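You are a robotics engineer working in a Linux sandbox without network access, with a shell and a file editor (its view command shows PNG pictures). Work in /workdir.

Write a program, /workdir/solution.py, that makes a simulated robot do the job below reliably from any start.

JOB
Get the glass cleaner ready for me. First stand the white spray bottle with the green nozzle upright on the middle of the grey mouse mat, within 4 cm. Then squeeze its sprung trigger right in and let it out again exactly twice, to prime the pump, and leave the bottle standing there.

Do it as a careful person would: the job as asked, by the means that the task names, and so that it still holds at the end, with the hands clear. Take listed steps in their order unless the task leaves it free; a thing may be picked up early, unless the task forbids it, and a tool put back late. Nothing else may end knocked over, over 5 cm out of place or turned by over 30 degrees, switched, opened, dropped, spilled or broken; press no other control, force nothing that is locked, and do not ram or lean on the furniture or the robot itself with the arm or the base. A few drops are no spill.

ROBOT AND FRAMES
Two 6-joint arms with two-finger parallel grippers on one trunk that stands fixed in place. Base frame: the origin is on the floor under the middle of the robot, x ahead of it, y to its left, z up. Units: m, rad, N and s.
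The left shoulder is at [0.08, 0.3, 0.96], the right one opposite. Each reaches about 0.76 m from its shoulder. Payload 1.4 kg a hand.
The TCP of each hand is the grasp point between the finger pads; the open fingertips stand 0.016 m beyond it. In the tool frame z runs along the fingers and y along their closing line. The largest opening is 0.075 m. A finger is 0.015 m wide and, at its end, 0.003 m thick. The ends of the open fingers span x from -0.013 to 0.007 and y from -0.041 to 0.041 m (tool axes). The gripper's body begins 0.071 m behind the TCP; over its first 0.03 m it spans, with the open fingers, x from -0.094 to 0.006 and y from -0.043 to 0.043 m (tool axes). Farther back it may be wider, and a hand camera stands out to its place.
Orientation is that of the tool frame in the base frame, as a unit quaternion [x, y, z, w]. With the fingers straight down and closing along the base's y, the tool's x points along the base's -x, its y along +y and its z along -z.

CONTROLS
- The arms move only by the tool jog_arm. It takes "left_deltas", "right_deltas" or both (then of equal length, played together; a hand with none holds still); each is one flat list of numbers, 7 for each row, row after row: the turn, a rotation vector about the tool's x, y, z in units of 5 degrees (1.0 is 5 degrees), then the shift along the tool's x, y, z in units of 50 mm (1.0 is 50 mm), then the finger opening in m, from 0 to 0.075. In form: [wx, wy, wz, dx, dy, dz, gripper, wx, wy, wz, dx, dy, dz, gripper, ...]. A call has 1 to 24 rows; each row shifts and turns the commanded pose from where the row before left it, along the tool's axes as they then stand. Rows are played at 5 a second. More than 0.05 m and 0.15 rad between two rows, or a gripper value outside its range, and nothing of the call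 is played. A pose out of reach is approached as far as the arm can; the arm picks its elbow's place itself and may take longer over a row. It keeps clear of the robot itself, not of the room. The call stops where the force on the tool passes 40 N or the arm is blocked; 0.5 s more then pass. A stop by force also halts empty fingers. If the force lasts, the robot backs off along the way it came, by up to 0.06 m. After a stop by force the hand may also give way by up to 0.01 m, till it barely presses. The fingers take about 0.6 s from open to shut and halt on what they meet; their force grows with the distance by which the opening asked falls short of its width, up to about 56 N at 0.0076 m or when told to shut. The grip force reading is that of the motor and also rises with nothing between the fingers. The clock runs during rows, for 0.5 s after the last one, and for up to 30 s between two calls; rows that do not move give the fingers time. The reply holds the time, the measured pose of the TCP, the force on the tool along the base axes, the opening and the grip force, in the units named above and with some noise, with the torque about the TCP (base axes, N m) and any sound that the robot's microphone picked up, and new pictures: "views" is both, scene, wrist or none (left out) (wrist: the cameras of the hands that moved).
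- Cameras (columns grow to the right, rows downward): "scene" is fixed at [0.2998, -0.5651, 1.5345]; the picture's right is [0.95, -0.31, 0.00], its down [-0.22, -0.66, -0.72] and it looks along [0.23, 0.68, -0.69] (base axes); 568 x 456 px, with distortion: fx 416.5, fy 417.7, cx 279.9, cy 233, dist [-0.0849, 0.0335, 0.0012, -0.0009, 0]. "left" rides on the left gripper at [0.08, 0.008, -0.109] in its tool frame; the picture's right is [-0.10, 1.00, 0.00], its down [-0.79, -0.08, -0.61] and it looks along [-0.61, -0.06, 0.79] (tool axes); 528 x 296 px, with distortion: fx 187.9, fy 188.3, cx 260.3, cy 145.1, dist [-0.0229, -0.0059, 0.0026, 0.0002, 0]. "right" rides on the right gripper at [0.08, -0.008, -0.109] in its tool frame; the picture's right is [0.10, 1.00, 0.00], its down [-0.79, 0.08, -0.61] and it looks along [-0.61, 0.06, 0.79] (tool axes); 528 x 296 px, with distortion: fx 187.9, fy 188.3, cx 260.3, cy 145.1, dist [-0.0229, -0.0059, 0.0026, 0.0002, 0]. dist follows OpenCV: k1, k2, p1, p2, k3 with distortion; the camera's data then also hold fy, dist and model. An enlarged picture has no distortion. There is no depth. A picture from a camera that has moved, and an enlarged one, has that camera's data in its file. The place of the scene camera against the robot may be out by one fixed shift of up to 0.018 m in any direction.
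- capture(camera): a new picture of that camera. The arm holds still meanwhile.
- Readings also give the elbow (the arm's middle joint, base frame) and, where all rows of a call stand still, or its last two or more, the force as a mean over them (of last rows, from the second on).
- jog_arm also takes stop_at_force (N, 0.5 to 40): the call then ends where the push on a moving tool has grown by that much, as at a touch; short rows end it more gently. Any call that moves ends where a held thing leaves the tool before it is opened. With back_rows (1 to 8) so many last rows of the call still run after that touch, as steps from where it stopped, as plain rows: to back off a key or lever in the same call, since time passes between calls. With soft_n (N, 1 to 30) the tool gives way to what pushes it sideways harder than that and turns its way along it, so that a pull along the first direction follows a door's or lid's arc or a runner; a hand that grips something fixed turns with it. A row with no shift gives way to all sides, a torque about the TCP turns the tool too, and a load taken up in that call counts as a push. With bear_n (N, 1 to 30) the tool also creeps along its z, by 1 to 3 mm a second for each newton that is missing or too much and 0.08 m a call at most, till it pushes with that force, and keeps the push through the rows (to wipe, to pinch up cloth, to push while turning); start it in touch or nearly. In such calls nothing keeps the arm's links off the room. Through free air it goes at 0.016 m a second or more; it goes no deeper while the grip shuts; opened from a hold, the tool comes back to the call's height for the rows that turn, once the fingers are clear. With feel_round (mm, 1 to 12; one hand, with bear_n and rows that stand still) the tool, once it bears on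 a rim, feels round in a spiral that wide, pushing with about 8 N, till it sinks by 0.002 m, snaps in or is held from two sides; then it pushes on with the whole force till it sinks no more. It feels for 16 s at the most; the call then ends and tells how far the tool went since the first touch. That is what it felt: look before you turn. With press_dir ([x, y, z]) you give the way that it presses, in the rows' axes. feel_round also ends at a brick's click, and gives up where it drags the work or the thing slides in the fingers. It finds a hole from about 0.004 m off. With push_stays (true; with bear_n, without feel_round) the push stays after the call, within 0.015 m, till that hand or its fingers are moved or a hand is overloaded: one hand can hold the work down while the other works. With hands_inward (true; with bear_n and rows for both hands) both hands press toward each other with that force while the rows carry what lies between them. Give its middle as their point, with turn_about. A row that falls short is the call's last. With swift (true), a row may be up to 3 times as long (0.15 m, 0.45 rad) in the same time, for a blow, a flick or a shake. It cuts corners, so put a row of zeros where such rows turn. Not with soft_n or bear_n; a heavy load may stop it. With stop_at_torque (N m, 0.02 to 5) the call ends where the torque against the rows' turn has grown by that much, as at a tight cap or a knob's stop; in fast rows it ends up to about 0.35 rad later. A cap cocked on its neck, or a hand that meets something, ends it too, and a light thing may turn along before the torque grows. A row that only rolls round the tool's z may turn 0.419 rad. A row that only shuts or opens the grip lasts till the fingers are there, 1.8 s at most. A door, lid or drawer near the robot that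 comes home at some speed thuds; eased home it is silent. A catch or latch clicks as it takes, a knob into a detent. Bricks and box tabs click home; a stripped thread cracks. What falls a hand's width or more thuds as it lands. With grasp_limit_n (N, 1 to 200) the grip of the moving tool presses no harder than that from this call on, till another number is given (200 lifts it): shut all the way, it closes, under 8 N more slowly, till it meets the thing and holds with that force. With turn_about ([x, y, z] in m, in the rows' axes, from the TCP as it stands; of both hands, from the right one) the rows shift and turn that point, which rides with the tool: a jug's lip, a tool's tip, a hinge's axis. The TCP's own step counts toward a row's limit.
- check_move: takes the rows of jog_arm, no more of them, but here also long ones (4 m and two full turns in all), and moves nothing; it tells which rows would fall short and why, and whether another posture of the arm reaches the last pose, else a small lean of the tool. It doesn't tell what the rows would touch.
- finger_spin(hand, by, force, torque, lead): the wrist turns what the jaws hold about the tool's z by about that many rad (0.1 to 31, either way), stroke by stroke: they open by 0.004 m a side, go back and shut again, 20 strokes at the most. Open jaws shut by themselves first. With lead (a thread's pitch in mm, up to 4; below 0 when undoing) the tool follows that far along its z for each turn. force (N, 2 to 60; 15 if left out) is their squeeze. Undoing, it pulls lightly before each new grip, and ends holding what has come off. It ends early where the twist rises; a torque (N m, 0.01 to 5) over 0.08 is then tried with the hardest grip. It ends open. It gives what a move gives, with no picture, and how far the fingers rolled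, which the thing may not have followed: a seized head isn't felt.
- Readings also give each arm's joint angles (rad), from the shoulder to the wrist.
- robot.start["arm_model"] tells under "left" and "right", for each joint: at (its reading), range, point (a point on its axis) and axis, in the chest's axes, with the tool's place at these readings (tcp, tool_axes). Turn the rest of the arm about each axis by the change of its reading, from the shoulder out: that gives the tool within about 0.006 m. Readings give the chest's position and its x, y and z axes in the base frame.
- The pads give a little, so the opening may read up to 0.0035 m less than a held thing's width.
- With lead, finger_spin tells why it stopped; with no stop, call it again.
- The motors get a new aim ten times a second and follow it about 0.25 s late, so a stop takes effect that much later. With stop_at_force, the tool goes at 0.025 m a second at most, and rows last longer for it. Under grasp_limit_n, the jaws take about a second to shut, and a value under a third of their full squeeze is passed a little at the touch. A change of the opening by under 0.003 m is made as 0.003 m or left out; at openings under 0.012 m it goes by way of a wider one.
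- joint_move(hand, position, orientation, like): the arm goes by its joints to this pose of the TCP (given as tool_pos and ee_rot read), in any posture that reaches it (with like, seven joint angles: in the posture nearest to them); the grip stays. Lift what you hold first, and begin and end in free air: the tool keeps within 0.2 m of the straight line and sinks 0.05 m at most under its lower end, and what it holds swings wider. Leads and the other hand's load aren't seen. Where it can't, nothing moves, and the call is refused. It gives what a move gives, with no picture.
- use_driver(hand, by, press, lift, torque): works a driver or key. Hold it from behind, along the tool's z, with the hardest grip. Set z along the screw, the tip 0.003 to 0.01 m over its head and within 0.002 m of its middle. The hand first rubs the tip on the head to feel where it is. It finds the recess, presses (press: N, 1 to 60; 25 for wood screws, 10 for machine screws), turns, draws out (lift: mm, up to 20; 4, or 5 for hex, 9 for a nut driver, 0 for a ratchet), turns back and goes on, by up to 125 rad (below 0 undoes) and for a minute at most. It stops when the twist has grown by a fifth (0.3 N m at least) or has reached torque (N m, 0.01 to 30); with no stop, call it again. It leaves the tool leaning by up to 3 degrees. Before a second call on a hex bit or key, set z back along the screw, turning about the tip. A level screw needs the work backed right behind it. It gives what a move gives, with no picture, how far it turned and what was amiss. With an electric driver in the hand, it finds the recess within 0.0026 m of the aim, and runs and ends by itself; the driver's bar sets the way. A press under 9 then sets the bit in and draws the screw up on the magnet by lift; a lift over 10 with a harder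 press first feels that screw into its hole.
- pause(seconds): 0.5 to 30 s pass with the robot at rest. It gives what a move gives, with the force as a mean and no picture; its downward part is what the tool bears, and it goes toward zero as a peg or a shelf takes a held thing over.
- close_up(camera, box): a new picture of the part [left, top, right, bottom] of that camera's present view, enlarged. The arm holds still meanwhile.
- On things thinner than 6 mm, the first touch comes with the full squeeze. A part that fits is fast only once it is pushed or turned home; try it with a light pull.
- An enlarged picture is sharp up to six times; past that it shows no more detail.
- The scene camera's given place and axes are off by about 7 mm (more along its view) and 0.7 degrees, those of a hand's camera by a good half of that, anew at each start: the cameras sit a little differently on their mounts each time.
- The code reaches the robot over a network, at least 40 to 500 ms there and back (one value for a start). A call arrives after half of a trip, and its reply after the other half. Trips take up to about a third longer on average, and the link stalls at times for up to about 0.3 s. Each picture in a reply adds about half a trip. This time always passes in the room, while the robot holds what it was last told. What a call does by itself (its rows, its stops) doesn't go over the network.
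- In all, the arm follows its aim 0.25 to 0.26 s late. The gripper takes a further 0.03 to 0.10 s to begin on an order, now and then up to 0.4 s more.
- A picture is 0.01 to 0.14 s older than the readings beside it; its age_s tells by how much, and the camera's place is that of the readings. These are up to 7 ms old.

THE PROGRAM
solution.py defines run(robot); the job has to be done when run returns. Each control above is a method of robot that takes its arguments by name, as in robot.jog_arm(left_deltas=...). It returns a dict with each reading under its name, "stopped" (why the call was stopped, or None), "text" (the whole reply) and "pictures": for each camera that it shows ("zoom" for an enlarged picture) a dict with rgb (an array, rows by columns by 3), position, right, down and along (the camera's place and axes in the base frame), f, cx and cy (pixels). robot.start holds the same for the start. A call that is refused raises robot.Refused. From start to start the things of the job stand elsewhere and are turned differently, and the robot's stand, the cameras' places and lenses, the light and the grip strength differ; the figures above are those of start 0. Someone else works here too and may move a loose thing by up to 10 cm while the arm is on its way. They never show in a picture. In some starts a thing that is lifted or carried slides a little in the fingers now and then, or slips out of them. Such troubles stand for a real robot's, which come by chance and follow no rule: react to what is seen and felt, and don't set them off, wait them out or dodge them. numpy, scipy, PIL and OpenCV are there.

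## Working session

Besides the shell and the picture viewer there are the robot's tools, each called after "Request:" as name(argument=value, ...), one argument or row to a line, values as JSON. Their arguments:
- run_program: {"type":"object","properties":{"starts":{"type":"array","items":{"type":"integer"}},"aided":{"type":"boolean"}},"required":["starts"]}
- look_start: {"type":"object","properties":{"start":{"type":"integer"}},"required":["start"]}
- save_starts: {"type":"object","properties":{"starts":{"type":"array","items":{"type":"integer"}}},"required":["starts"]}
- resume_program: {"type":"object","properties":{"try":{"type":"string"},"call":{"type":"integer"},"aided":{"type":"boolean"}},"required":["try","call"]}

Start 0 reads:
clock: 0.0
left_tool_pos: [0.3991, 0.3017, 0.8849]
left_ee_rot: [0.002, 1.0, 0.003, 0.004]
left_wrist_force: [0.9, 0.5, -0.3]
left_wrist_torque: [0.02, -0.02, -0.02]
left_grip_width: 0.075
left_finger_force: 0.1
left_joint angles: [-0.002, 0.466, 0.0, 1.627, 1.04, 1.578, -0.005]
left_elbow: [0.199, 0.3, 1.196]
right_tool_pos: [0.3978, -0.3, 0.8846]
right_ee_rot: [-0.004, 1.0, -0.004, 0.003]
right_wrist_force: [0.1, -0.1, -0.6]
right_wrist_torque: [-0.02, 0.02, 0.0]
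right_grip_width: 0.075
right_finger_force: 0.2
right_joint angles: [0.005, 0.466, 0.0, 1.628, 1.042, 1.578, -0.005]
right_elbow: [0.1991, -0.299, 1.1961]
chest position: [-0.0001, 0.0001, 0.9601]
chest axes: [[1.0, 0.0, 0.0], [0.0, 1.0, 0.0], [0.0, 0.0, 1.0]]
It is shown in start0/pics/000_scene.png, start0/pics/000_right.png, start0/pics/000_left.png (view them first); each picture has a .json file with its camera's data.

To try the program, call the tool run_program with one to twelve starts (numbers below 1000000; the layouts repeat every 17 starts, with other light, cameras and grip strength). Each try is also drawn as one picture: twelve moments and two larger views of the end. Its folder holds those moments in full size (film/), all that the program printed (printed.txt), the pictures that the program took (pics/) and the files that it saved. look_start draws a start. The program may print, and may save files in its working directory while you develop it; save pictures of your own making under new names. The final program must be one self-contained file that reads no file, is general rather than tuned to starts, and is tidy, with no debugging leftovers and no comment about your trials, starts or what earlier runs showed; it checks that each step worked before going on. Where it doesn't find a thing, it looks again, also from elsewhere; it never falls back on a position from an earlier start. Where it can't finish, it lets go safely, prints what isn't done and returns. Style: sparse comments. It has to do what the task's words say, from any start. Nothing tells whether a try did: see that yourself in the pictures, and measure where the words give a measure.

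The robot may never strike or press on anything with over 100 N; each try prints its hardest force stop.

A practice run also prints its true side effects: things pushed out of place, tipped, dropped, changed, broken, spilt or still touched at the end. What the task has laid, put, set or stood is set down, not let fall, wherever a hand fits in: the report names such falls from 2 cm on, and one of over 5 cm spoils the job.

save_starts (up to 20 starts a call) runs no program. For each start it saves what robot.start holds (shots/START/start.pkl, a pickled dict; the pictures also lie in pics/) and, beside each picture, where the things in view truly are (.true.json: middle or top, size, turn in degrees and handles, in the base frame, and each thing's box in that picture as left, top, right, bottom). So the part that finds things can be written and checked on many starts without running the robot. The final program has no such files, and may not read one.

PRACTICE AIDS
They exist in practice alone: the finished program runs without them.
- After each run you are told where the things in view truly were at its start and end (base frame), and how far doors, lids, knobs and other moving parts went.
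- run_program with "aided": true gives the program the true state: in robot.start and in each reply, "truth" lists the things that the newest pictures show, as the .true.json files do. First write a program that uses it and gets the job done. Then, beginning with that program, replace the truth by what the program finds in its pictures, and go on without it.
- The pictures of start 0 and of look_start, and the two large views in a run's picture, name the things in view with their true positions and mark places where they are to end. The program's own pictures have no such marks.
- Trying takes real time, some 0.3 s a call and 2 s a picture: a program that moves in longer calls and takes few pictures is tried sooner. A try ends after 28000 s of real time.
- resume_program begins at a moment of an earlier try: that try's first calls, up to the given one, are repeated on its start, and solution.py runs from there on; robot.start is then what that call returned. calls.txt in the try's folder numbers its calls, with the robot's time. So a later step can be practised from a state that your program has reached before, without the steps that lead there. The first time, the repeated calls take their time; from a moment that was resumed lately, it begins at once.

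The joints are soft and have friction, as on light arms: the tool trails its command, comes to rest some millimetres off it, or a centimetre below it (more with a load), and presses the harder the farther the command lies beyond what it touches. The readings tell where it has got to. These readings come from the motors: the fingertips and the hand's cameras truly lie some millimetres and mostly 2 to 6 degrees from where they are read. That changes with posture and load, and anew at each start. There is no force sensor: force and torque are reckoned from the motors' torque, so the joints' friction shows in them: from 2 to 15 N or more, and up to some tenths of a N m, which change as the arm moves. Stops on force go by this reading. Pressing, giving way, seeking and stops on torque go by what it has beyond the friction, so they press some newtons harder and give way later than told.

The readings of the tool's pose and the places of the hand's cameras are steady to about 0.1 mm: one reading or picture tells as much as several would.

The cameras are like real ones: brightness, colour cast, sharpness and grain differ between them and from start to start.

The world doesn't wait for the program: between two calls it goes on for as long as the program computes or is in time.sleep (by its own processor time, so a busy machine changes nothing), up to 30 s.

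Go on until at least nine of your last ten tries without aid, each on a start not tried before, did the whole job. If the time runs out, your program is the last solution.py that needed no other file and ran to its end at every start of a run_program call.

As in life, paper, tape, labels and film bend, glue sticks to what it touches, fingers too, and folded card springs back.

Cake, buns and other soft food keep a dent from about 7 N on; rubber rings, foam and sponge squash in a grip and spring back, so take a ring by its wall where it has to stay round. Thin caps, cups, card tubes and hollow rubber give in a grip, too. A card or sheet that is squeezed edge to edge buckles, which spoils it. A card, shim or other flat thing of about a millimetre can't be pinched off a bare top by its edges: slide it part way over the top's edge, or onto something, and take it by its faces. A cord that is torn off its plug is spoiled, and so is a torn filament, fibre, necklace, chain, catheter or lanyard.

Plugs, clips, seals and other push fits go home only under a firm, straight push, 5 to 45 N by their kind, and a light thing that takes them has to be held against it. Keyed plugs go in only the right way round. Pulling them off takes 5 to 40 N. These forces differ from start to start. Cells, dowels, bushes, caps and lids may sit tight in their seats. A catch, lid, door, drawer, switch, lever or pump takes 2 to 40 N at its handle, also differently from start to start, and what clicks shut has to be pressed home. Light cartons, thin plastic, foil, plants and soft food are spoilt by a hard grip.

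```bash
cd /workdir; ls -laR . | head -50; cat start0/pics/*.json; nproc; python3 -c "import cv2, scipy, numpy; print(cv2.__version__, scipy.__version__, numpy.__version__)"; pip list 2>/dev/null
```

```text
.:
total 16
drwxr-xr-x  4 agent agent 4096 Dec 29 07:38 .
drwxr-xr-x 22 root  root  4096 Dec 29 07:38 ..
drwxr-xr-x  2 agent agent 4096 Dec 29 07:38 pics
drwxr-xr-x  3 agent agent 4096 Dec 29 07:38 start0

./pics:
total 8
drwxr-xr-x 2 agent agent 4096 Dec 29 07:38 .
drwxr-xr-x 4 agent agent 4096 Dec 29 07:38 ..

./start0:
total 12
drwxr-xr-x 3 agent agent 4096 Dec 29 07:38 .
drwxr-xr-x 4 agent agent 4096 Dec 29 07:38 ..
drwxr-xr-x 2 agent agent 4096 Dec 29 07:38 pics

./start0/pics:
total 840
drwxr-xr-x 2 agent agent   4096 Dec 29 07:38 .
drwxr-xr-x 3 agent agent   4096 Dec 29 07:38 ..
-rw-r--r-- 1 agent agent    277 Jan  1  1970 000_left.json
-rw-r--r-- 1 agent agent 200295 Jan  1  1970 000_left.png
-rw-r--r-- 1 agent agent    277 Jan  1  1970 000_right.json
-rw-r--r-- 1 agent agent 215073 Jan  1  1970 000_right.png
-rw-r--r-- 1 agent agent    277 Jan  1  1970 000_scene.json
-rw-r--r-- 1 agent agent 421859 Jan  1  1970 000_scene.png
{"position": [0.3178, 0.308, 0.9925], "right": [0.1005, 0.9949, 0.0079], "down": [0.7805, -0.0837, 0.6195], "along": [0.6171, -0.0561, -0.7849], "f": 187.9, "cx": 260.3, "cy": 145.1, "fy": 188.3, "dist": [-0.0229, -0.0059, 0.0026, 0.0002, 0], "model": "radial", "age_s": 0.039}{"position": [0.3174, -0.3077, 0.9921], "right": [-0.1071, 0.9942, -0.0068], "down": [0.7828, 0.0886, 0.616], "along": [0.613, 0.0606, -0.7878], "f": 187.9, "cx": 260.3, "cy": 145.1, "fy": 188.3, "dist": [-0.0229, -0.0059, 0.0026, 0.0002, 0], "model": "radial", "age_s": 0.044}{"position": [0.2998, -0.5651, 1.5345], "right": [0.9492, -0.3146, 0.0], "down": [-0.2181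, -0.6582, -0.7206], "along": [0.2267, 0.684, -0.6934], "f": 416.5, "cx": 279.9, "cy": 233.0, "fy": 417.7, "dist": [-0.0849, 0.0335, 0.0012, -0.0009, 0], "model": "radial", "age_s": 0.032}2
4.12.0 1.16.1 2.3.5
```

View /workdir/start0/pics/000_scene.png

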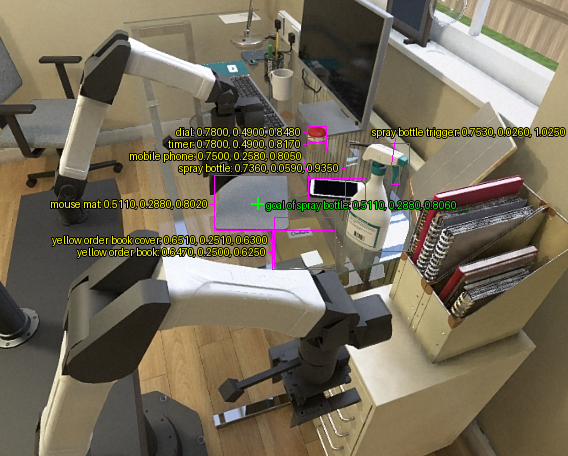

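View /workdir/start0/pics/000_right.png

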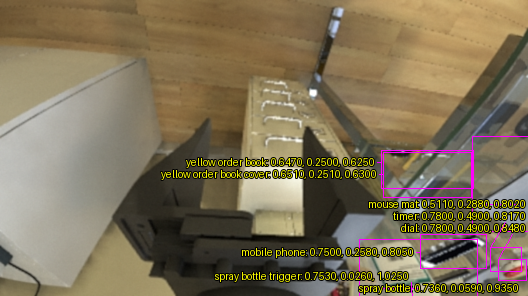

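View /workdir/start0/pics/000_left.png

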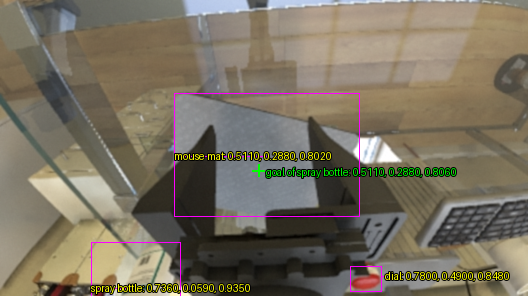

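Request:
save_starts(
  starts=[0,1,2,3,4,5,6,7,8,9,10,11,12,13,14,15,16],
)

```text
shots/0: start.pkl, pics/000_scene.true.json, pics/000_right.true.json, pics/000_left.true.json
shots/1: start.pkl, pics/000_scene.true.json, pics/000_right.true.json, pics/000_left.true.json
shots/2: start.pkl, pics/000_scene.true.json, pics/000_right.true.json, pics/000_left.true.json
shots/3: start.pkl, pics/000_scene.true.json, pics/000_right.true.json, pics/000_left.true.json
shots/4: start.pkl, pics/000_scene.true.json, pics/000_right.true.json, pics/000_left.true.json
shots/5: start.pkl, pics/000_scene.true.json, pics/000_right.true.json, pics/000_left.true.json
shots/6: start.pkl, pics/000_scene.true.json, pics/000_right.true.json, pics/000_left.true.json
shots/7: start.pkl, pics/000_scene.true.json, pics/000_right.true.json, pics/000_left.true.json
shots/8: start.pkl, pics/000_scene.true.json, pics/000_right.true.json, pics/000_left.true.json
shots/9: start.pkl, pics/000_scene.true.json, pics/000_right.true.json, pics/000_left.true.json
shots/10: start.pkl, pics/000_scene.true.json, pics/000_right.true.json, pics/000_left.true.json
shots/11: start.pkl, pics/000_scene.true.json, pics/000_right.true.json, pics/000_left.true.json
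shots/12: start.pkl, pics/000_scene.true.json, pics/000_right.true.json, pics/000_left.true.json
shots/13: start.pkl, pics/000_scene.true.json, pics/000_right.true.json, pics/000_left.true.json
shots/14: start.pkl, pics/000_scene.true.json, pics/000_right.true.json, pics/000_left.true.json
shots/15: start.pkl, pics/000_scene.true.json, pics/000_right.true.json, pics/000_left.true.json
shots/16: start.pkl, pics/000_scene.true.json, pics/000_right.true.json, pics/000_left.true.json
```

```bash
cd /workdir; ls -R shots/0; cat shots/0/pics/000_scene.true.json; python3 -c "
import pickle
s=pickle.load(open('shots/0/start.pkl','rb'))
for k,v in s.items():
    if k=='pictures':
        for c,p in v.items(): print(c,{a:(b if a!='rgb' else b.shape) for a,b in p.items()})
    else: print(k,':',v)
"
```

```text
shots/0:
pics
start.pkl

shots/0/pics:
000_left.json
000_left.png
000_left.true.json
000_right.json
000_right.png
000_right.true.json
000_scene.json
000_scene.png
000_scene.true.json
{"time_s": 0.0, "things": [{"name": "spray bottle", "centre": [0.736, 0.059, 0.935], "size": [0.111, 0.058, 0.27], "yaw": 117.0, "tilt": 0, "foot_top_z": [0.8, 1.07], "box": [345, 143, 409, 251]}, {"name": "mouse mat", "centre": [0.511, 0.288, 0.802], "size": [0.23, 0.19, 0.003], "yaw": -109.0, "tilt": 0, "foot_top_z": [0.8, 0.803], "box": [214, 175, 289, 230]}, {"name": "spray bottle trigger", "centre": [0.753, 0.026, 1.025], "handles": [[0.756, 0.02, 1.02]], "moves": "turns", "axis": [0.89, 0.46, 0.0], "pivot": [0.751, 0.03, 1.048], "now": -0.0, "shut_open": [0.0, 20.0], "box": [391, 165, 399, 184]}, {"name": "yellow order book cover", "centre": [0.651, 0.251, 0.63], "handles": [[0.722, 0.242, 0.63]], "moves": "turns", "axis": [-0.1, -0.99, 0.0], "pivot": [0.576, 0.258, 0.63], "now": -0.0, "shut_open":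 [0.0, 185.0], "box": [274, 217, 335, 267]}, {"name": "mobile phone", "centre": [0.75, 0.258, 0.805], "size": [0.081, 0.16, 0.01], "yaw": -115.0, "tilt": 0, "foot_top_z": [0.8, 0.809], "box": [308, 178, 365, 201]}, {"name": "yellow order book", "centre": [0.647, 0.25, 0.625], "size": [0.153, 0.21, 0.011], "yaw": -6.0, "tilt": 0, "foot_top_z": [0.62, 0.631], "box": [272, 230, 335, 269]}, {"name": "dial", "centre": [0.78, 0.49, 0.848], "moves": "turns", "axis": [0.0, 0.0, -1.0], "pivot": [0.78, 0.49, 0.839], "now": 0.0, "shut_open": [0.0, 355.0], "box": [307, 126, 326, 142]}, {"name": "timer", "centre": [0.78, 0.49, 0.817], "size": [0.062, 0.062, 0.034], "yaw": -100.0, "tilt": 0, "foot_top_z": [0.8, 0.834], "box": [307, 137, 326, 151]}]}stopped : None
text : clock: 0.0
left_tool_pos: [0.3991, 0.3017, 0.8849]
left_ee_rot: [0.002, 1.0, 0.003, 0.004]
left_wrist_force: [0.9, 0.5, -0.3]
left_wrist_torque: [0.02, -0.02, -0.02]
left_grip_width: 0.075
left_finger_force: 0.1
left_joint angles: [-0.002, 0.466, 0.0, 1.627, 1.04, 1.578, -0.005]
left_elbow: [0.199, 0.3, 1.196]
right_tool_pos: [0.3978, -0.3, 0.8846]
right_ee_rot: [-0.004, 1.0, -0.004, 0.003]
right_wrist_force: [0.1, -0.1, -0.6]
right_wrist_torque: [-0.02, 0.02, 0.0]
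right_grip_width: 0.075
right_finger_force: 0.2
right_joint angles: [0.005, 0.466, 0.0, 1.628, 1.042, 1.578, -0.005]
right_elbow: [0.1991, -0.299, 1.1961]
chest position: [-0.0001, 0.0001, 0.9601]
chest axes: [[1.0, 0.0, 0.0], [0.0, 1.0, 0.0], [0.0, 0.0, 1.0]]
clock : 0.0
left_tool_pos : [0.3991, 0.3017, 0.8849]
left_ee_rot : [0.002, 1.0, 0.003, 0.004]
left_wrist_force : [0.9, 0.5, -0.3]
left_wrist_torque : [0.02, -0.02, -0.02]
left_grip_width : 0.075
left_finger_force : 0.1
left_joint angles : [-0.002, 0.466, 0.0, 1.627, 1.04, 1.578, -0.005]
left_elbow : [0.199, 0.3, 1.196]
right_tool_pos : [0.3978, -0.3, 0.8846]
right_ee_rot : [-0.004, 1.0, -0.004, 0.003]
right_wrist_force : [0.1, -0.1, -0.6]
right_wrist_torque : [-0.02, 0.02, 0.0]
right_grip_width : 0.075
right_finger_force : 0.2
right_joint angles : [0.005, 0.466, 0.0, 1.628, 1.042, 1.578, -0.005]
right_elbow : [0.1991, -0.299, 1.1961]
chest position : [-0.0001, 0.0001, 0.9601]
chest axes : [[1.0, 0.0, 0.0], [0.0, 1.0, 0.0], [0.0, 0.0, 1.0]]
scene {'position': array([ 0.2998, -0.5651,  1.5345]), 'right': array([ 0.9492, -0.3146,  0.    ]), 'down': array([-0.2181, -0.6582, -0.7206]), 'along': array([ 0.2267,  0.684 , -0.6934]), 'f': 416.5, 'cx': 279.9, 'cy': 233.0, 'fy': 417.7, 'dist': array([-0.0849,  0.0335,  0.0012, -0.0009,  0.    ]), 'model': 'radial', 'age_s': 0.032, 'rgb': (456, 568, 3)}
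right {'position': array([ 0.3174, -0.3077,  0.9921]), 'right': array([-0.1071,  0.9942, -0.0068]), 'down': array([0.7828, 0.0886, 0.616 ]), 'along': array([ 0.613 ,  0.0606, -0.7878]), 'f': 187.9, 'cx': 260.3, 'cy': 145.1, 'fy': 188.3, 'dist': array([-0.0229, -0.0059,  0.0026,  0.0002,  0.    ]), 'model': 'radial', 'age_s': 0.044, 'rgb': (296, 528, 3)}
left {'position': array([0.3178, 0.308 , 0.9925]), 'right': array([0.1005, 0.9949, 0.0079]), 'down': array([ 0.7805, -0.0837,  0.6195]), 'along': array([ 0.6171, -0.0561, -0.7849]), 'f': 187.9, 'cx': 260.3, 'cy': 145.1, 'fy': 188.3, 'dist': array([-0.0229, -0.0059,  0.0026,  0.0002,  0.    ]), 'model': 'radial', 'age_s': 0.039, 'rgb': (296, 528, 3)}
arm_model : {'left': {'at': [-0.00105, 0.46618, 0.0, 1.62647, 1.03969, 1.5776, -0.00436], 'range': [[-2.58309, 3.01942], [-1.53589, 2.05949], [0.0, 0.0], [0.03491, 3.05433], [-1.53589, 1.53589], [0.03491, 3.10669], [-2.05949, 2.05949]], 'point': [[0.06, 0.3, -0.0409], [0.08, 0.3, 0.0], [0.08, 0.3, 0.0], [0.1987, 0.3001, 0.2358], [0.441, 0.3004, 0.1657], [0.4811, 0.3004, 0.0921], [0.442, 0.3006, 0.0564]], 'axis': [[0.0, 0.0, -1.0], [-0.001, 1.0, 0.0], [0.0, 0.0, 0.0], [-0.001, 1.0, 0.0], [-0.001, 1.0, 0.0], [1.0, 0.001, 0.0092], [-0.0092, -0.0068, 0.9999]], 'slides': [False, False, False, False, False, False, False], 'tcp': [0.3992, 0.3017, -0.075], 'tool_axes': [[-1.0, 0.0034, -0.0092], [0.0034, 1.0, 0.0068], [0.0092, 0.0068, -0.9999]]}, 'right': {'at': [0.00454, 0.46635, 0.0, 1.62909, 1.04144, 1.57725, -0.00471], 'range': [[-2.58309, 3.01942], [-1.53589, 2.05949], [0.0, 0.0], [0.03491, 3.05433], [-1.53589, 1.53589], [0.03491, 3.10669], [-2.05949, 2.05949]], 'point': [[0.06, -0.3, -0.0409], [0.08, -0.2999, 0.0], [0.08, -0.2999, 0.0], [0.1987, -0.2993, 0.2358], [0.4408, -0.2983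, 0.165], [0.4807, -0.2981, 0.0912], [0.4413, -0.2985, 0.0557]], 'axis': [[0.0, 0.0, 1.0], [-0.0045, 1.0, 0.0], [0.0, 0.0, 0.0], [-0.0045, 1.0, 0.0], [-0.0045, 1.0, 0.0], [-1.0, -0.0045, -0.0046], [0.0046, -0.0064, -1.0]], 'slides': [False, False, False, False, False, False, False], 'tcp': [0.3979, -0.2997, -0.0755], 'tool_axes': [[-0.9999, -0.0092, -0.0046], [-0.0091, 0.9999, -0.0064], [0.0046, -0.0064, -1.0]]}}
```

```bash
cd /workdir; python3 -c "
import pickle,json,numpy as np
from PIL import Image
np.set_printoptions(precision=3,suppress=True)
ims=[]
for i in range(17):
    s=pickle.load(open(f'shots/{i}/start.pkl','rb'))
    T={}
    for c in ['scene','left','right']:
        for t in json.load(open(f'shots/{i}/pics/000_{c}.true.json'))['things']: T.setdefault(t['name'],t)
    p=s['pictures']['scene']
    print('==',i,'cam',p['position'],p['along'],p['f'],p['rgb'].shape,'chest',s['chest position'],s['left_tool_pos'],s['right_tool_pos'])
    for n,t in T.items(): print('   ',n,t['centre'],t.get('size'),t.get('yaw'),t.get('foot_top_z'),t.get('handles'),t.get('pivot'),t.get('shut_open'))
    ims.append(p['rgb'])
for k in range(3):
    W=Image.new('RGB',(568*3,456*2))
    for j,im in enumerate(ims[k*6:k*6+6]): W.paste(Image.fromarray(im),((j%3)*568,(j//3)*456))
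    W.save(f'pics/sheet{k}.png')
"
```

```text
== 0 cam [ 0.3   -0.565  1.534] [ 0.227  0.684 -0.693] 416.5 (456, 568, 3) chest [-0.0001, 0.0001, 0.9601] [0.3991, 0.3017, 0.8849] [0.3978, -0.3, 0.8846]
    spray bottle [0.736, 0.059, 0.935] [0.111, 0.058, 0.27] 117.0 [0.8, 1.07] None None None
    mouse mat [0.511, 0.288, 0.802] [0.23, 0.19, 0.003] -109.0 [0.8, 0.803] None None None
    spray bottle trigger [0.753, 0.026, 1.025] None None None [[0.756, 0.02, 1.02]] [0.751, 0.03, 1.048] [0.0, 20.0]
    yellow order book cover [0.651, 0.251, 0.63] None None None [[0.722, 0.242, 0.63]] [0.576, 0.258, 0.63] [0.0, 185.0]
    mobile phone [0.75, 0.258, 0.805] [0.081, 0.16, 0.01] -115.0 [0.8, 0.809] None None None
    yellow order book [0.647, 0.25, 0.625] [0.153, 0.21, 0.011] -6.0 [0.62, 0.631] None None None
    dial [0.78, 0.49, 0.848] None None None None [0.78, 0.49, 0.839] [0.0, 355.0]
    timer [0.78, 0.49, 0.817] [0.062, 0.062, 0.034] -100.0 [0.8, 0.834] None None None
== 1 cam [0.658 1.361 1.732] [-0.077 -0.854 -0.515] 560.9 (456, 568, 3) chest [0.0, 0.0, 0.9601] [0.3946, 0.3031, 0.89] [0.398, -0.3028, 0.8846]
    spray bottle [0.654, -0.092, 0.935] [0.111, 0.058, 0.27] 174.0 [0.8, 1.07] None None None
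    mouse mat [0.502, 0.199, 0.802] [0.23, 0.19, 0.003] 88.0 [0.8, 0.803] None None None
    spray bottle trigger [0.691, -0.096, 1.025] None None None [[0.698, -0.097, 1.02]] [0.687, -0.096, 1.048] [0.0, 20.0]
    dial [0.78, 0.34, 0.848] None None None None [0.78, 0.34, 0.839] [0.0, 355.0]
    timer [0.78, 0.34, 0.817] [0.062, 0.062, 0.034] -100.0 [0.8, 0.834] None None None
    mobile phone [0.75, 0.108, 0.805] [0.081, 0.16, 0.01] -115.0 [0.8, 0.809] None None None
    yellow order book cover [0.651, 0.101, 0.63] None None None [[0.722, 0.092, 0.63]] [0.576, 0.108, 0.63] [0.0, 185.0]
    yellow order book [0.647, 0.1, 0.625] [0.153, 0.21, 0.011] -6.0 [0.62, 0.631] None None None
== 2 cam [ 0.208 -0.457  1.526] [ 0.363  0.549 -0.752] 448.8 (456, 568, 3) chest [0.0001, -0.0002, 0.9599] [0.3973, 0.301, 0.8849] [0.3944, -0.2996, 0.8842]
    spray bottle [0.71, -0.129, 0.935] [0.111, 0.058, 0.27] 180.0 [0.8, 1.07] None None None
    mouse mat [0.521, 0.106, 0.802] [0.23, 0.19, 0.003] -97.0 [0.8, 0.803] None None None
    spray bottle trigger [0.746, -0.129, 1.025] None None None [[0.753, -0.129, 1.02]] [0.742, -0.129, 1.048] [0.0, 20.0]
    dial [0.78, 0.34, 0.848] None None None None [0.78, 0.34, 0.839] [0.0, 355.0]
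    timer [0.78, 0.34, 0.817] [0.062, 0.062, 0.034] -100.0 [0.8, 0.834] None None None
    mobile phone [0.75, 0.108, 0.805] [0.081, 0.16, 0.01] -115.0 [0.8, 0.809] None None None
    yellow order book cover [0.651, 0.101, 0.63] None None None [[0.722, 0.092, 0.63]] [0.576, 0.108, 0.63] [0.0, 185.0]
    yellow order book [0.647, 0.1, 0.625] [0.153, 0.21, 0.011] -6.0 [0.62, 0.631] None None None
== 3 cam [0.799 0.551 1.429] [-0.376 -0.707 -0.599] 529.0 (456, 568, 3) chest [-0.0, -0.0, 0.96] [0.3937, 0.3015, 0.8916] [0.3972, -0.2995, 0.8845]
    spray bottle [0.692, -0.116, 0.935] [0.111, 0.058, 0.27] -150.0 [0.8, 1.07] None None None
    mouse mat [0.498, 0.096, 0.802] [0.23, 0.19, 0.003] 105.0 [0.8, 0.803] None None None
    spray bottle trigger [0.724, -0.097, 1.025] None None None [[0.73, -0.094, 1.02]] [0.72, -0.099, 1.048] [0.0, 20.0]
    dial [0.78, 0.34, 0.848] None None None None [0.78, 0.34, 0.839] [0.0, 355.0]
    timer [0.78, 0.34, 0.817] [0.062, 0.062, 0.034] -100.0 [0.8, 0.834] None None None
    mobile phone [0.75, 0.108, 0.805] [0.081, 0.16, 0.01] -115.0 [0.8, 0.809] None None None
    yellow order book cover [0.651, 0.101, 0.63] None None None [[0.722, 0.092, 0.63]] [0.576, 0.108, 0.63] [0.0, 185.0]
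    yellow order book [0.647, 0.1, 0.625] [0.153, 0.21, 0.011] -6.0 [0.62, 0.631] None None None
== 4 cam [ 0.104 -0.601  1.893] [ 0.323  0.507 -0.799] 560.9 (456, 568, 3) chest [0.0, -0.0001, 0.9601] [0.3991, 0.2995, 0.8853] [0.3967, -0.3024, 0.8845]
    spray bottle [0.627, -0.145, 0.935] [0.111, 0.058, 0.27] 104.0 [0.8, 1.07] None None None
    mouse mat [0.541, 0.181, 0.802] [0.23, 0.19, 0.003] 24.0 [0.8, 0.803] None None None
    spray bottle trigger [0.635, -0.181, 1.025] None None None [[0.637, -0.188, 1.02]] [0.634, -0.177, 1.048] [0.0, 20.0]
    dial [0.83, 0.29, 0.848] None None None None [0.83, 0.29, 0.839] [0.0, 355.0]
    timer [0.83, 0.29, 0.817] [0.062, 0.062, 0.034] -100.0 [0.8, 0.834] None None None
    keyboard [0.7, 0.615, 0.813] [0.44, 0.135, 0.026] -88.0 [0.8, 0.826] None None None
== 5 cam [ 0.204 -0.357  1.657] [ 0.381  0.544 -0.748] 547.0 (456, 568, 3) chest [-0.0, 0.0, 0.96] [0.3978, 0.3003, 0.8854] [0.399, -0.3015, 0.8845]
    spray bottle [0.692, -0.049, 0.935] [0.111, 0.058, 0.27] 144.0 [0.8, 1.07] None None None
    mouse mat [0.491, 0.174, 0.802] [0.23, 0.19, 0.003] -107.0 [0.8, 0.803] None None None
    spray bottle trigger [0.722, -0.071, 1.025] None None None [[0.727, -0.075, 1.02]] [0.718, -0.068, 1.048] [0.0, 20.0]
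    mobile phone [0.75, 0.158, 0.805] [0.081, 0.16, 0.01] -115.0 [0.8, 0.809] None None None
    yellow order book cover [0.651, 0.151, 0.63] None None None [[0.722, 0.142, 0.63]] [0.576, 0.158, 0.63] [0.0, 185.0]
    yellow order book [0.647, 0.15, 0.625] [0.153, 0.21, 0.011] -6.0 [0.62, 0.631] None None None
    dial [0.78, 0.39, 0.848] None None None None [0.78, 0.39, 0.839] [0.0, 355.0]
    timer [0.78, 0.39, 0.817] [0.062, 0.062, 0.034] -100.0 [0.8, 0.834] None None None
== 6 cam [ 0.17  -0.628  1.394] [ 0.413  0.713 -0.567] 452.7 (456, 568, 3) chest [-0.0001, -0.0001, 0.9598] [0.3977, 0.3032, 0.8851] [0.3977, -0.2994, 0.8846]
    spray bottle [0.752, -0.185, 0.935] [0.111, 0.058, 0.27] -86.0 [0.8, 1.07] None None None
    mouse mat [0.444, -0.043, 0.802] [0.23, 0.19, 0.003] 92.0 [0.8, 0.803] None None None
    spray bottle trigger [0.75, -0.148, 1.025] None None None [[0.749, -0.141, 1.02]] [0.75, -0.152, 1.048] [0.0, 20.0]
    dial [0.73, 0.24, 0.848] None None None None [0.73, 0.24, 0.839] [0.0, 355.0]
    keyboard [0.6, 0.565, 0.813] [0.44, 0.135, 0.026] -88.0 [0.8, 0.826] None None None
    timer [0.73, 0.24, 0.817] [0.062, 0.062, 0.034] -100.0 [0.8, 0.834] None None None
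    mobile phone [0.7, 0.008, 0.805] [0.081, 0.16, 0.01] -115.0 [0.8, 0.809] None None None
    top drawer [0.701, -0.406, 0.595] None None None [[0.526, -0.441, 0.616]] None [0.0, 0.3]
    yellow order book cover [0.601, 0.001, 0.63] None None None [[0.672, -0.008, 0.63]] [0.526, 0.008, 0.63] [0.0, 185.0]
    yellow order book [0.597, 0.0, 0.625] [0.153, 0.21, 0.011] -6.0 [0.62, 0.631] None None None
    red hardback notebook [0.84, -0.328, 0.864] [0.217, 0.343, 0.016] 0.0 [0.693, 1.036] None None None
    plastic folder [0.842, -0.303, 0.851] [0.228, 0.316, 0.002] 0.0 [0.693, 1.009] None None None
    lilac notebook [0.841, -0.349, 0.85] [0.224, 0.315, 0.022] -1.0 [0.693, 1.008] None None None
    maroon notebook [0.844, -0.311, 0.849] [0.221, 0.313, 0.014] 0.0 [0.693, 1.006] None None None
    red hardback notebook cover [0.843, -0.334, 0.865] None None None [[0.947, -0.335, 0.864]] [0.737, -0.334, 0.864] [0.0, 185.0]
== 7 cam [ 0.483 -0.505  1.601] [ 0.07   0.688 -0.722] 537.4 (456, 568, 3) chest [-0.0001, 0.0001, 0.9599] [0.3972, 0.3001, 0.8852] [0.3974, -0.3028, 0.8845]
    spray bottle [0.711, -0.118, 0.935] [0.111, 0.058, 0.27] 155.0 [0.8, 1.07] None None None
    mouse mat [0.496, 0.113, 0.802] [0.23, 0.19, 0.003] 144.0 [0.8, 0.803] None None None
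    spray bottle trigger [0.745, -0.133, 1.025] None None None [[0.751, -0.136, 1.02]] [0.741, -0.132, 1.048] [0.0, 20.0]
    dial [0.78, 0.34, 0.848] None None None None [0.78, 0.34, 0.839] [0.0, 355.0]
    timer [0.78, 0.34, 0.817] [0.062, 0.062, 0.034] -100.0 [0.8, 0.834] None None None
    mobile phone [0.75, 0.108, 0.805] [0.081, 0.16, 0.01] -115.0 [0.8, 0.809] None None None
    yellow order book cover [0.651, 0.101, 0.63] None None None [[0.722, 0.092, 0.63]] [0.576, 0.108, 0.63] [0.0, 185.0]
    yellow order book [0.647, 0.1, 0.625] [0.153, 0.21, 0.011] -6.0 [0.62, 0.631] None None None
== 8 cam [ 0.142 -0.376  1.614] [ 0.484  0.564 -0.669] 521.2 (456, 568, 3) chest [0.0001, -0.0001, 0.9599] [0.3983, 0.2997, 0.8854] [0.3981, -0.2998, 0.8845]
    spray bottle [0.692, -0.104, 0.935] [0.111, 0.058, 0.27] -112.0 [0.8, 1.07] None None None
    mouse mat [0.519, 0.229, 0.802] [0.23, 0.19, 0.003] -109.0 [0.8, 0.803] None None None
    spray bottle trigger [0.706, -0.07, 1.025] None None None [[0.708, -0.063, 1.02]] [0.704, -0.074, 1.048] [0.0, 20.0]
    dial [0.78, 0.34, 0.848] None None None None [0.78, 0.34, 0.839] [0.0, 355.0]
    timer [0.78, 0.34, 0.817] [0.062, 0.062, 0.034] -100.0 [0.8, 0.834] None None None
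    mobile phone [0.75, 0.108, 0.805] [0.081, 0.16, 0.01] -115.0 [0.8, 0.809] None None None
    yellow order book cover [0.651, 0.101, 0.63] None None None [[0.722, 0.092, 0.63]] [0.576, 0.108, 0.63] [0.0, 185.0]
    yellow order book [0.647, 0.1, 0.625] [0.153, 0.21, 0.011] -6.0 [0.62, 0.631] None None None
== 9 cam [ 0.123 -0.293  1.591] [ 0.544  0.442 -0.713] 534.1 (456, 568, 3) chest [-0.0, 0.0, 0.9601] [0.3998, 0.2999, 0.8858] [0.3978, -0.3027, 0.8847]
    spray bottle [0.654, -0.14, 0.935] [0.111, 0.058, 0.27] 75.0 [0.8, 1.07] None None None
    mouse mat [0.54, 0.141, 0.802] [0.23, 0.19, 0.003] -88.0 [0.8, 0.803] None None None
    spray bottle trigger [0.645, -0.176, 1.025] None None None [[0.643, -0.182, 1.02]] [0.646, -0.172, 1.048] [0.0, 20.0]
    dial [0.78, 0.29, 0.848] None None None None [0.78, 0.29, 0.839] [0.0, 355.0]
    timer [0.78, 0.29, 0.817] [0.062, 0.062, 0.034] -100.0 [0.8, 0.834] None None None
    keyboard [0.65, 0.615, 0.813] [0.44, 0.135, 0.026] -88.0 [0.8, 0.826] None None None
    mobile phone [0.75, 0.058, 0.805] [0.081, 0.16, 0.01] -115.0 [0.8, 0.809] None None None
    yellow order book cover [0.651, 0.051, 0.63] None None None [[0.722, 0.042, 0.63]] [0.576, 0.058, 0.63] [0.0, 185.0]
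    yellow order book [0.647, 0.05, 0.625] [0.153, 0.21, 0.011] -6.0 [0.62, 0.631] None None None
== 10 cam [ 0.919 -0.497  1.452] [-0.523  0.661 -0.537] 560.9 (456, 568, 3) chest [0.0, -0.0001, 0.9599] [0.3973, 0.3025, 0.8853] [0.3986, -0.3013, 0.8846]
    spray bottle [0.677, -0.077, 0.935] [0.111, 0.058, 0.27] -103.0 [0.8, 1.07] None None None
    mouse mat [0.554, 0.207, 0.802] [0.23, 0.19, 0.003] 90.0 [0.8, 0.803] None None None
    spray bottle trigger [0.685, -0.041, 1.025] None None None [[0.686, -0.034, 1.02]] [0.684, -0.045, 1.048] [0.0, 20.0]
    yellow order book cover [0.701, 0.151, 0.63] None None None [[0.772, 0.142, 0.63]] [0.626, 0.158, 0.63] [0.0, 185.0]
    yellow order book [0.697, 0.15, 0.625] [0.153, 0.21, 0.011] -6.0 [0.62, 0.631] None None None
    mobile phone [0.8, 0.158, 0.805] [0.081, 0.16, 0.01] -115.0 [0.8, 0.809] None None None
    dial [0.83, 0.39, 0.848] None None None None [0.83, 0.39, 0.839] [0.0, 355.0]
    timer [0.83, 0.39, 0.817] [0.062, 0.062, 0.034] -100.0 [0.8, 0.834] None None None
== 11 cam [ 0.196 -0.346  1.597] [ 0.473  0.549 -0.688] 560.9 (456, 568, 3) chest [0.0, -0.0001, 0.9599] [0.398, 0.3011, 0.8848] [0.3968, -0.2997, 0.8846]
    spray bottle [0.729, -0.046, 0.935] [0.111, 0.058, 0.27] 89.0 [0.8, 1.07] None None None
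    mouse mat [0.58, 0.17, 0.802] [0.23, 0.19, 0.003] -90.0 [0.8, 0.803] None None None
    spray bottle trigger [0.728, -0.082, 1.025] None None None [[0.728, -0.089, 1.02]] [0.729, -0.078, 1.048] [0.0, 20.0]
    yellow order book cover [0.701, 0.151, 0.63] None None None [[0.772, 0.142, 0.63]] [0.626, 0.158, 0.63] [0.0, 185.0]
    yellow order book [0.697, 0.15, 0.625] [0.153, 0.21, 0.011] -6.0 [0.62, 0.631] None None None
    mobile phone [0.8, 0.158, 0.805] [0.081, 0.16, 0.01] -115.0 [0.8, 0.809] None None None
    dial [0.83, 0.39, 0.848] None None None None [0.83, 0.39, 0.839] [0.0, 355.0]
    timer [0.83, 0.39, 0.817] [0.062, 0.062, 0.034] -100.0 [0.8, 0.834] None None None
== 12 cam [ 0.184 -0.396  1.57 ] [ 0.446  0.587 -0.676] 534.1 (456, 568, 3) chest [0.0001, -0.0002, 0.9599] [0.3983, 0.3009, 0.8853] [0.3945, -0.3002, 0.8846]
    spray bottle [0.694, -0.085, 0.935] [0.111, 0.058, 0.27] 153.0 [0.8, 1.07] None None None
    mouse mat [0.519, 0.141, 0.802] [0.23, 0.19, 0.003] 97.0 [0.8, 0.803] None None None
    spray bottle trigger [0.727, -0.102, 1.025] None None None [[0.733, -0.105, 1.02]] [0.723, -0.1, 1.048] [0.0, 20.0]
    dial [0.78, 0.34, 0.848] None None None None [0.78, 0.34, 0.839] [0.0, 355.0]
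    timer [0.78, 0.34, 0.817] [0.062, 0.062, 0.034] -100.0 [0.8, 0.834] None None None
    mobile phone [0.75, 0.108, 0.805] [0.081, 0.16, 0.01] -115.0 [0.8, 0.809] None None None
    yellow order book cover [0.651, 0.101, 0.63] None None None [[0.722, 0.092, 0.63]] [0.576, 0.108, 0.63] [0.0, 185.0]
    yellow order book [0.647, 0.1, 0.625] [0.153, 0.21, 0.011] -6.0 [0.62, 0.631] None None None
== 13 cam [ 0.711 -0.616  1.481] [-0.215  0.819 -0.532] 560.9 (456, 568, 3) chest [-0.0001, 0.0002, 0.9599] [0.3982, 0.3027, 0.8862] [0.397, -0.3009, 0.8847]
    spray bottle [0.685, -0.082, 0.935] [0.111, 0.058, 0.27] -170.0 [0.8, 1.07] None None None
    mouse mat [0.491, 0.216, 0.802] [0.23, 0.19, 0.003] 44.0 [0.8, 0.803] None None None
    spray bottle trigger [0.722, -0.075, 1.025] None None None [[0.728, -0.074, 1.02]] [0.717, -0.076, 1.048] [0.0, 20.0]
    dial [0.78, 0.34, 0.848] None None None None [0.78, 0.34, 0.839] [0.0, 355.0]
    timer [0.78, 0.34, 0.817] [0.062, 0.062, 0.034] -100.0 [0.8, 0.834] None None None
    mobile phone [0.75, 0.108, 0.805] [0.081, 0.16, 0.01] -115.0 [0.8, 0.809] None None None
    yellow order book cover [0.651, 0.101, 0.63] None None None [[0.722, 0.092, 0.63]] [0.576, 0.108, 0.63] [0.0, 185.0]
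    yellow order book [0.647, 0.1, 0.625] [0.153, 0.21, 0.011] -6.0 [0.62, 0.631] None None None
== 14 cam [0.961 0.455 1.577] [-0.493 -0.488 -0.72 ] 532.4 (456, 568, 3) chest [0.0, -0.0, 0.96] [0.3939, 0.2977, 0.8895] [0.3977, -0.2999, 0.884]
    spray bottle [0.752, -0.033, 0.935] [0.111, 0.058, 0.27] -131.0 [0.8, 1.07] None None None
    mouse mat [0.519, 0.232, 0.802] [0.23, 0.19, 0.003] 79.0 [0.8, 0.803] None None None
    spray bottle trigger [0.776, -0.005, 1.025] None None None [[0.78, 0.0, 1.02]] [0.773, -0.009, 1.048] [0.0, 20.0]
    mobile phone [0.75, 0.158, 0.805] [0.081, 0.16, 0.01] -115.0 [0.8, 0.809] None None None
    yellow order book cover [0.651, 0.151, 0.63] None None None [[0.722, 0.142, 0.63]] [0.576, 0.158, 0.63] [0.0, 185.0]
    yellow order book [0.647, 0.15, 0.625] [0.153, 0.21, 0.011] -6.0 [0.62, 0.631] None None None
    dial [0.78, 0.39, 0.848] None None None None [0.78, 0.39, 0.839] [0.0, 355.0]
    timer [0.78, 0.39, 0.817] [0.062, 0.062, 0.034] -100.0 [0.8, 0.834] None None None
== 15 cam [ 0.159 -0.461  1.488] [ 0.428  0.571 -0.7  ] 444.0 (456, 568, 3) chest [-0.0, -0.0001, 0.96] [0.3981, 0.2998, 0.8858] [0.3983, -0.3028, 0.8849]
    spray bottle [0.742, -0.036, 0.935] [0.111, 0.058, 0.27] -105.0 [0.8, 1.07] None None None
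    mouse mat [0.547, 0.118, 0.802] [0.23, 0.19, 0.003] -98.0 [0.8, 0.803] None None None
    spray bottle trigger [0.751, 0.0, 1.025] None None None [[0.753, 0.006, 1.02]] [0.75, -0.004, 1.048] [0.0, 20.0]
    yellow order book cover [0.701, 0.151, 0.63] None None None [[0.772, 0.142, 0.63]] [0.626, 0.158, 0.63] [0.0, 185.0]
    yellow order book [0.697, 0.15, 0.625] [0.153, 0.21, 0.011] -6.0 [0.62, 0.631] None None None
    mobile phone [0.8, 0.158, 0.805] [0.081, 0.16, 0.01] -115.0 [0.8, 0.809] None None None
    dial [0.83, 0.39, 0.848] None None None None [0.83, 0.39, 0.839] [0.0, 355.0]
    timer [0.83, 0.39, 0.817] [0.062, 0.062, 0.034] -100.0 [0.8, 0.834] None None None
== 16 cam [-0.03  -0.598  1.84 ] [ 0.424  0.506 -0.751] 560.9 (456, 568, 3) chest [0.0001, 0.0, 0.9598] [0.3976, 0.3028, 0.8852] [0.3983, -0.3032, 0.8845]
    spray bottle [0.691, -0.103, 0.935] [0.111, 0.058, 0.27] 164.0 [0.8, 1.07] None None None
    mouse mat [0.498, 0.167, 0.802] [0.23, 0.19, 0.003] -120.0 [0.8, 0.803] None None None
    spray bottle trigger [0.727, -0.113, 1.025] None None None [[0.733, -0.115, 1.02]] [0.723, -0.112, 1.048] [0.0, 20.0]
    dial [0.78, 0.34, 0.848] None None None None [0.78, 0.34, 0.839] [0.0, 355.0]
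    timer [0.78, 0.34, 0.817] [0.062, 0.062, 0.034] -100.0 [0.8, 0.834] None None None
    mobile phone [0.75, 0.108, 0.805] [0.081, 0.16, 0.01] -115.0 [0.8, 0.809] None None None
    yellow order book cover [0.651, 0.101, 0.63] None None None [[0.722, 0.092, 0.63]] [0.576, 0.108, 0.63] [0.0, 185.0]
    yellow order book [0.647, 0.1, 0.625] [0.153, 0.21, 0.011] -6.0 [0.62, 0.631] None None None
```

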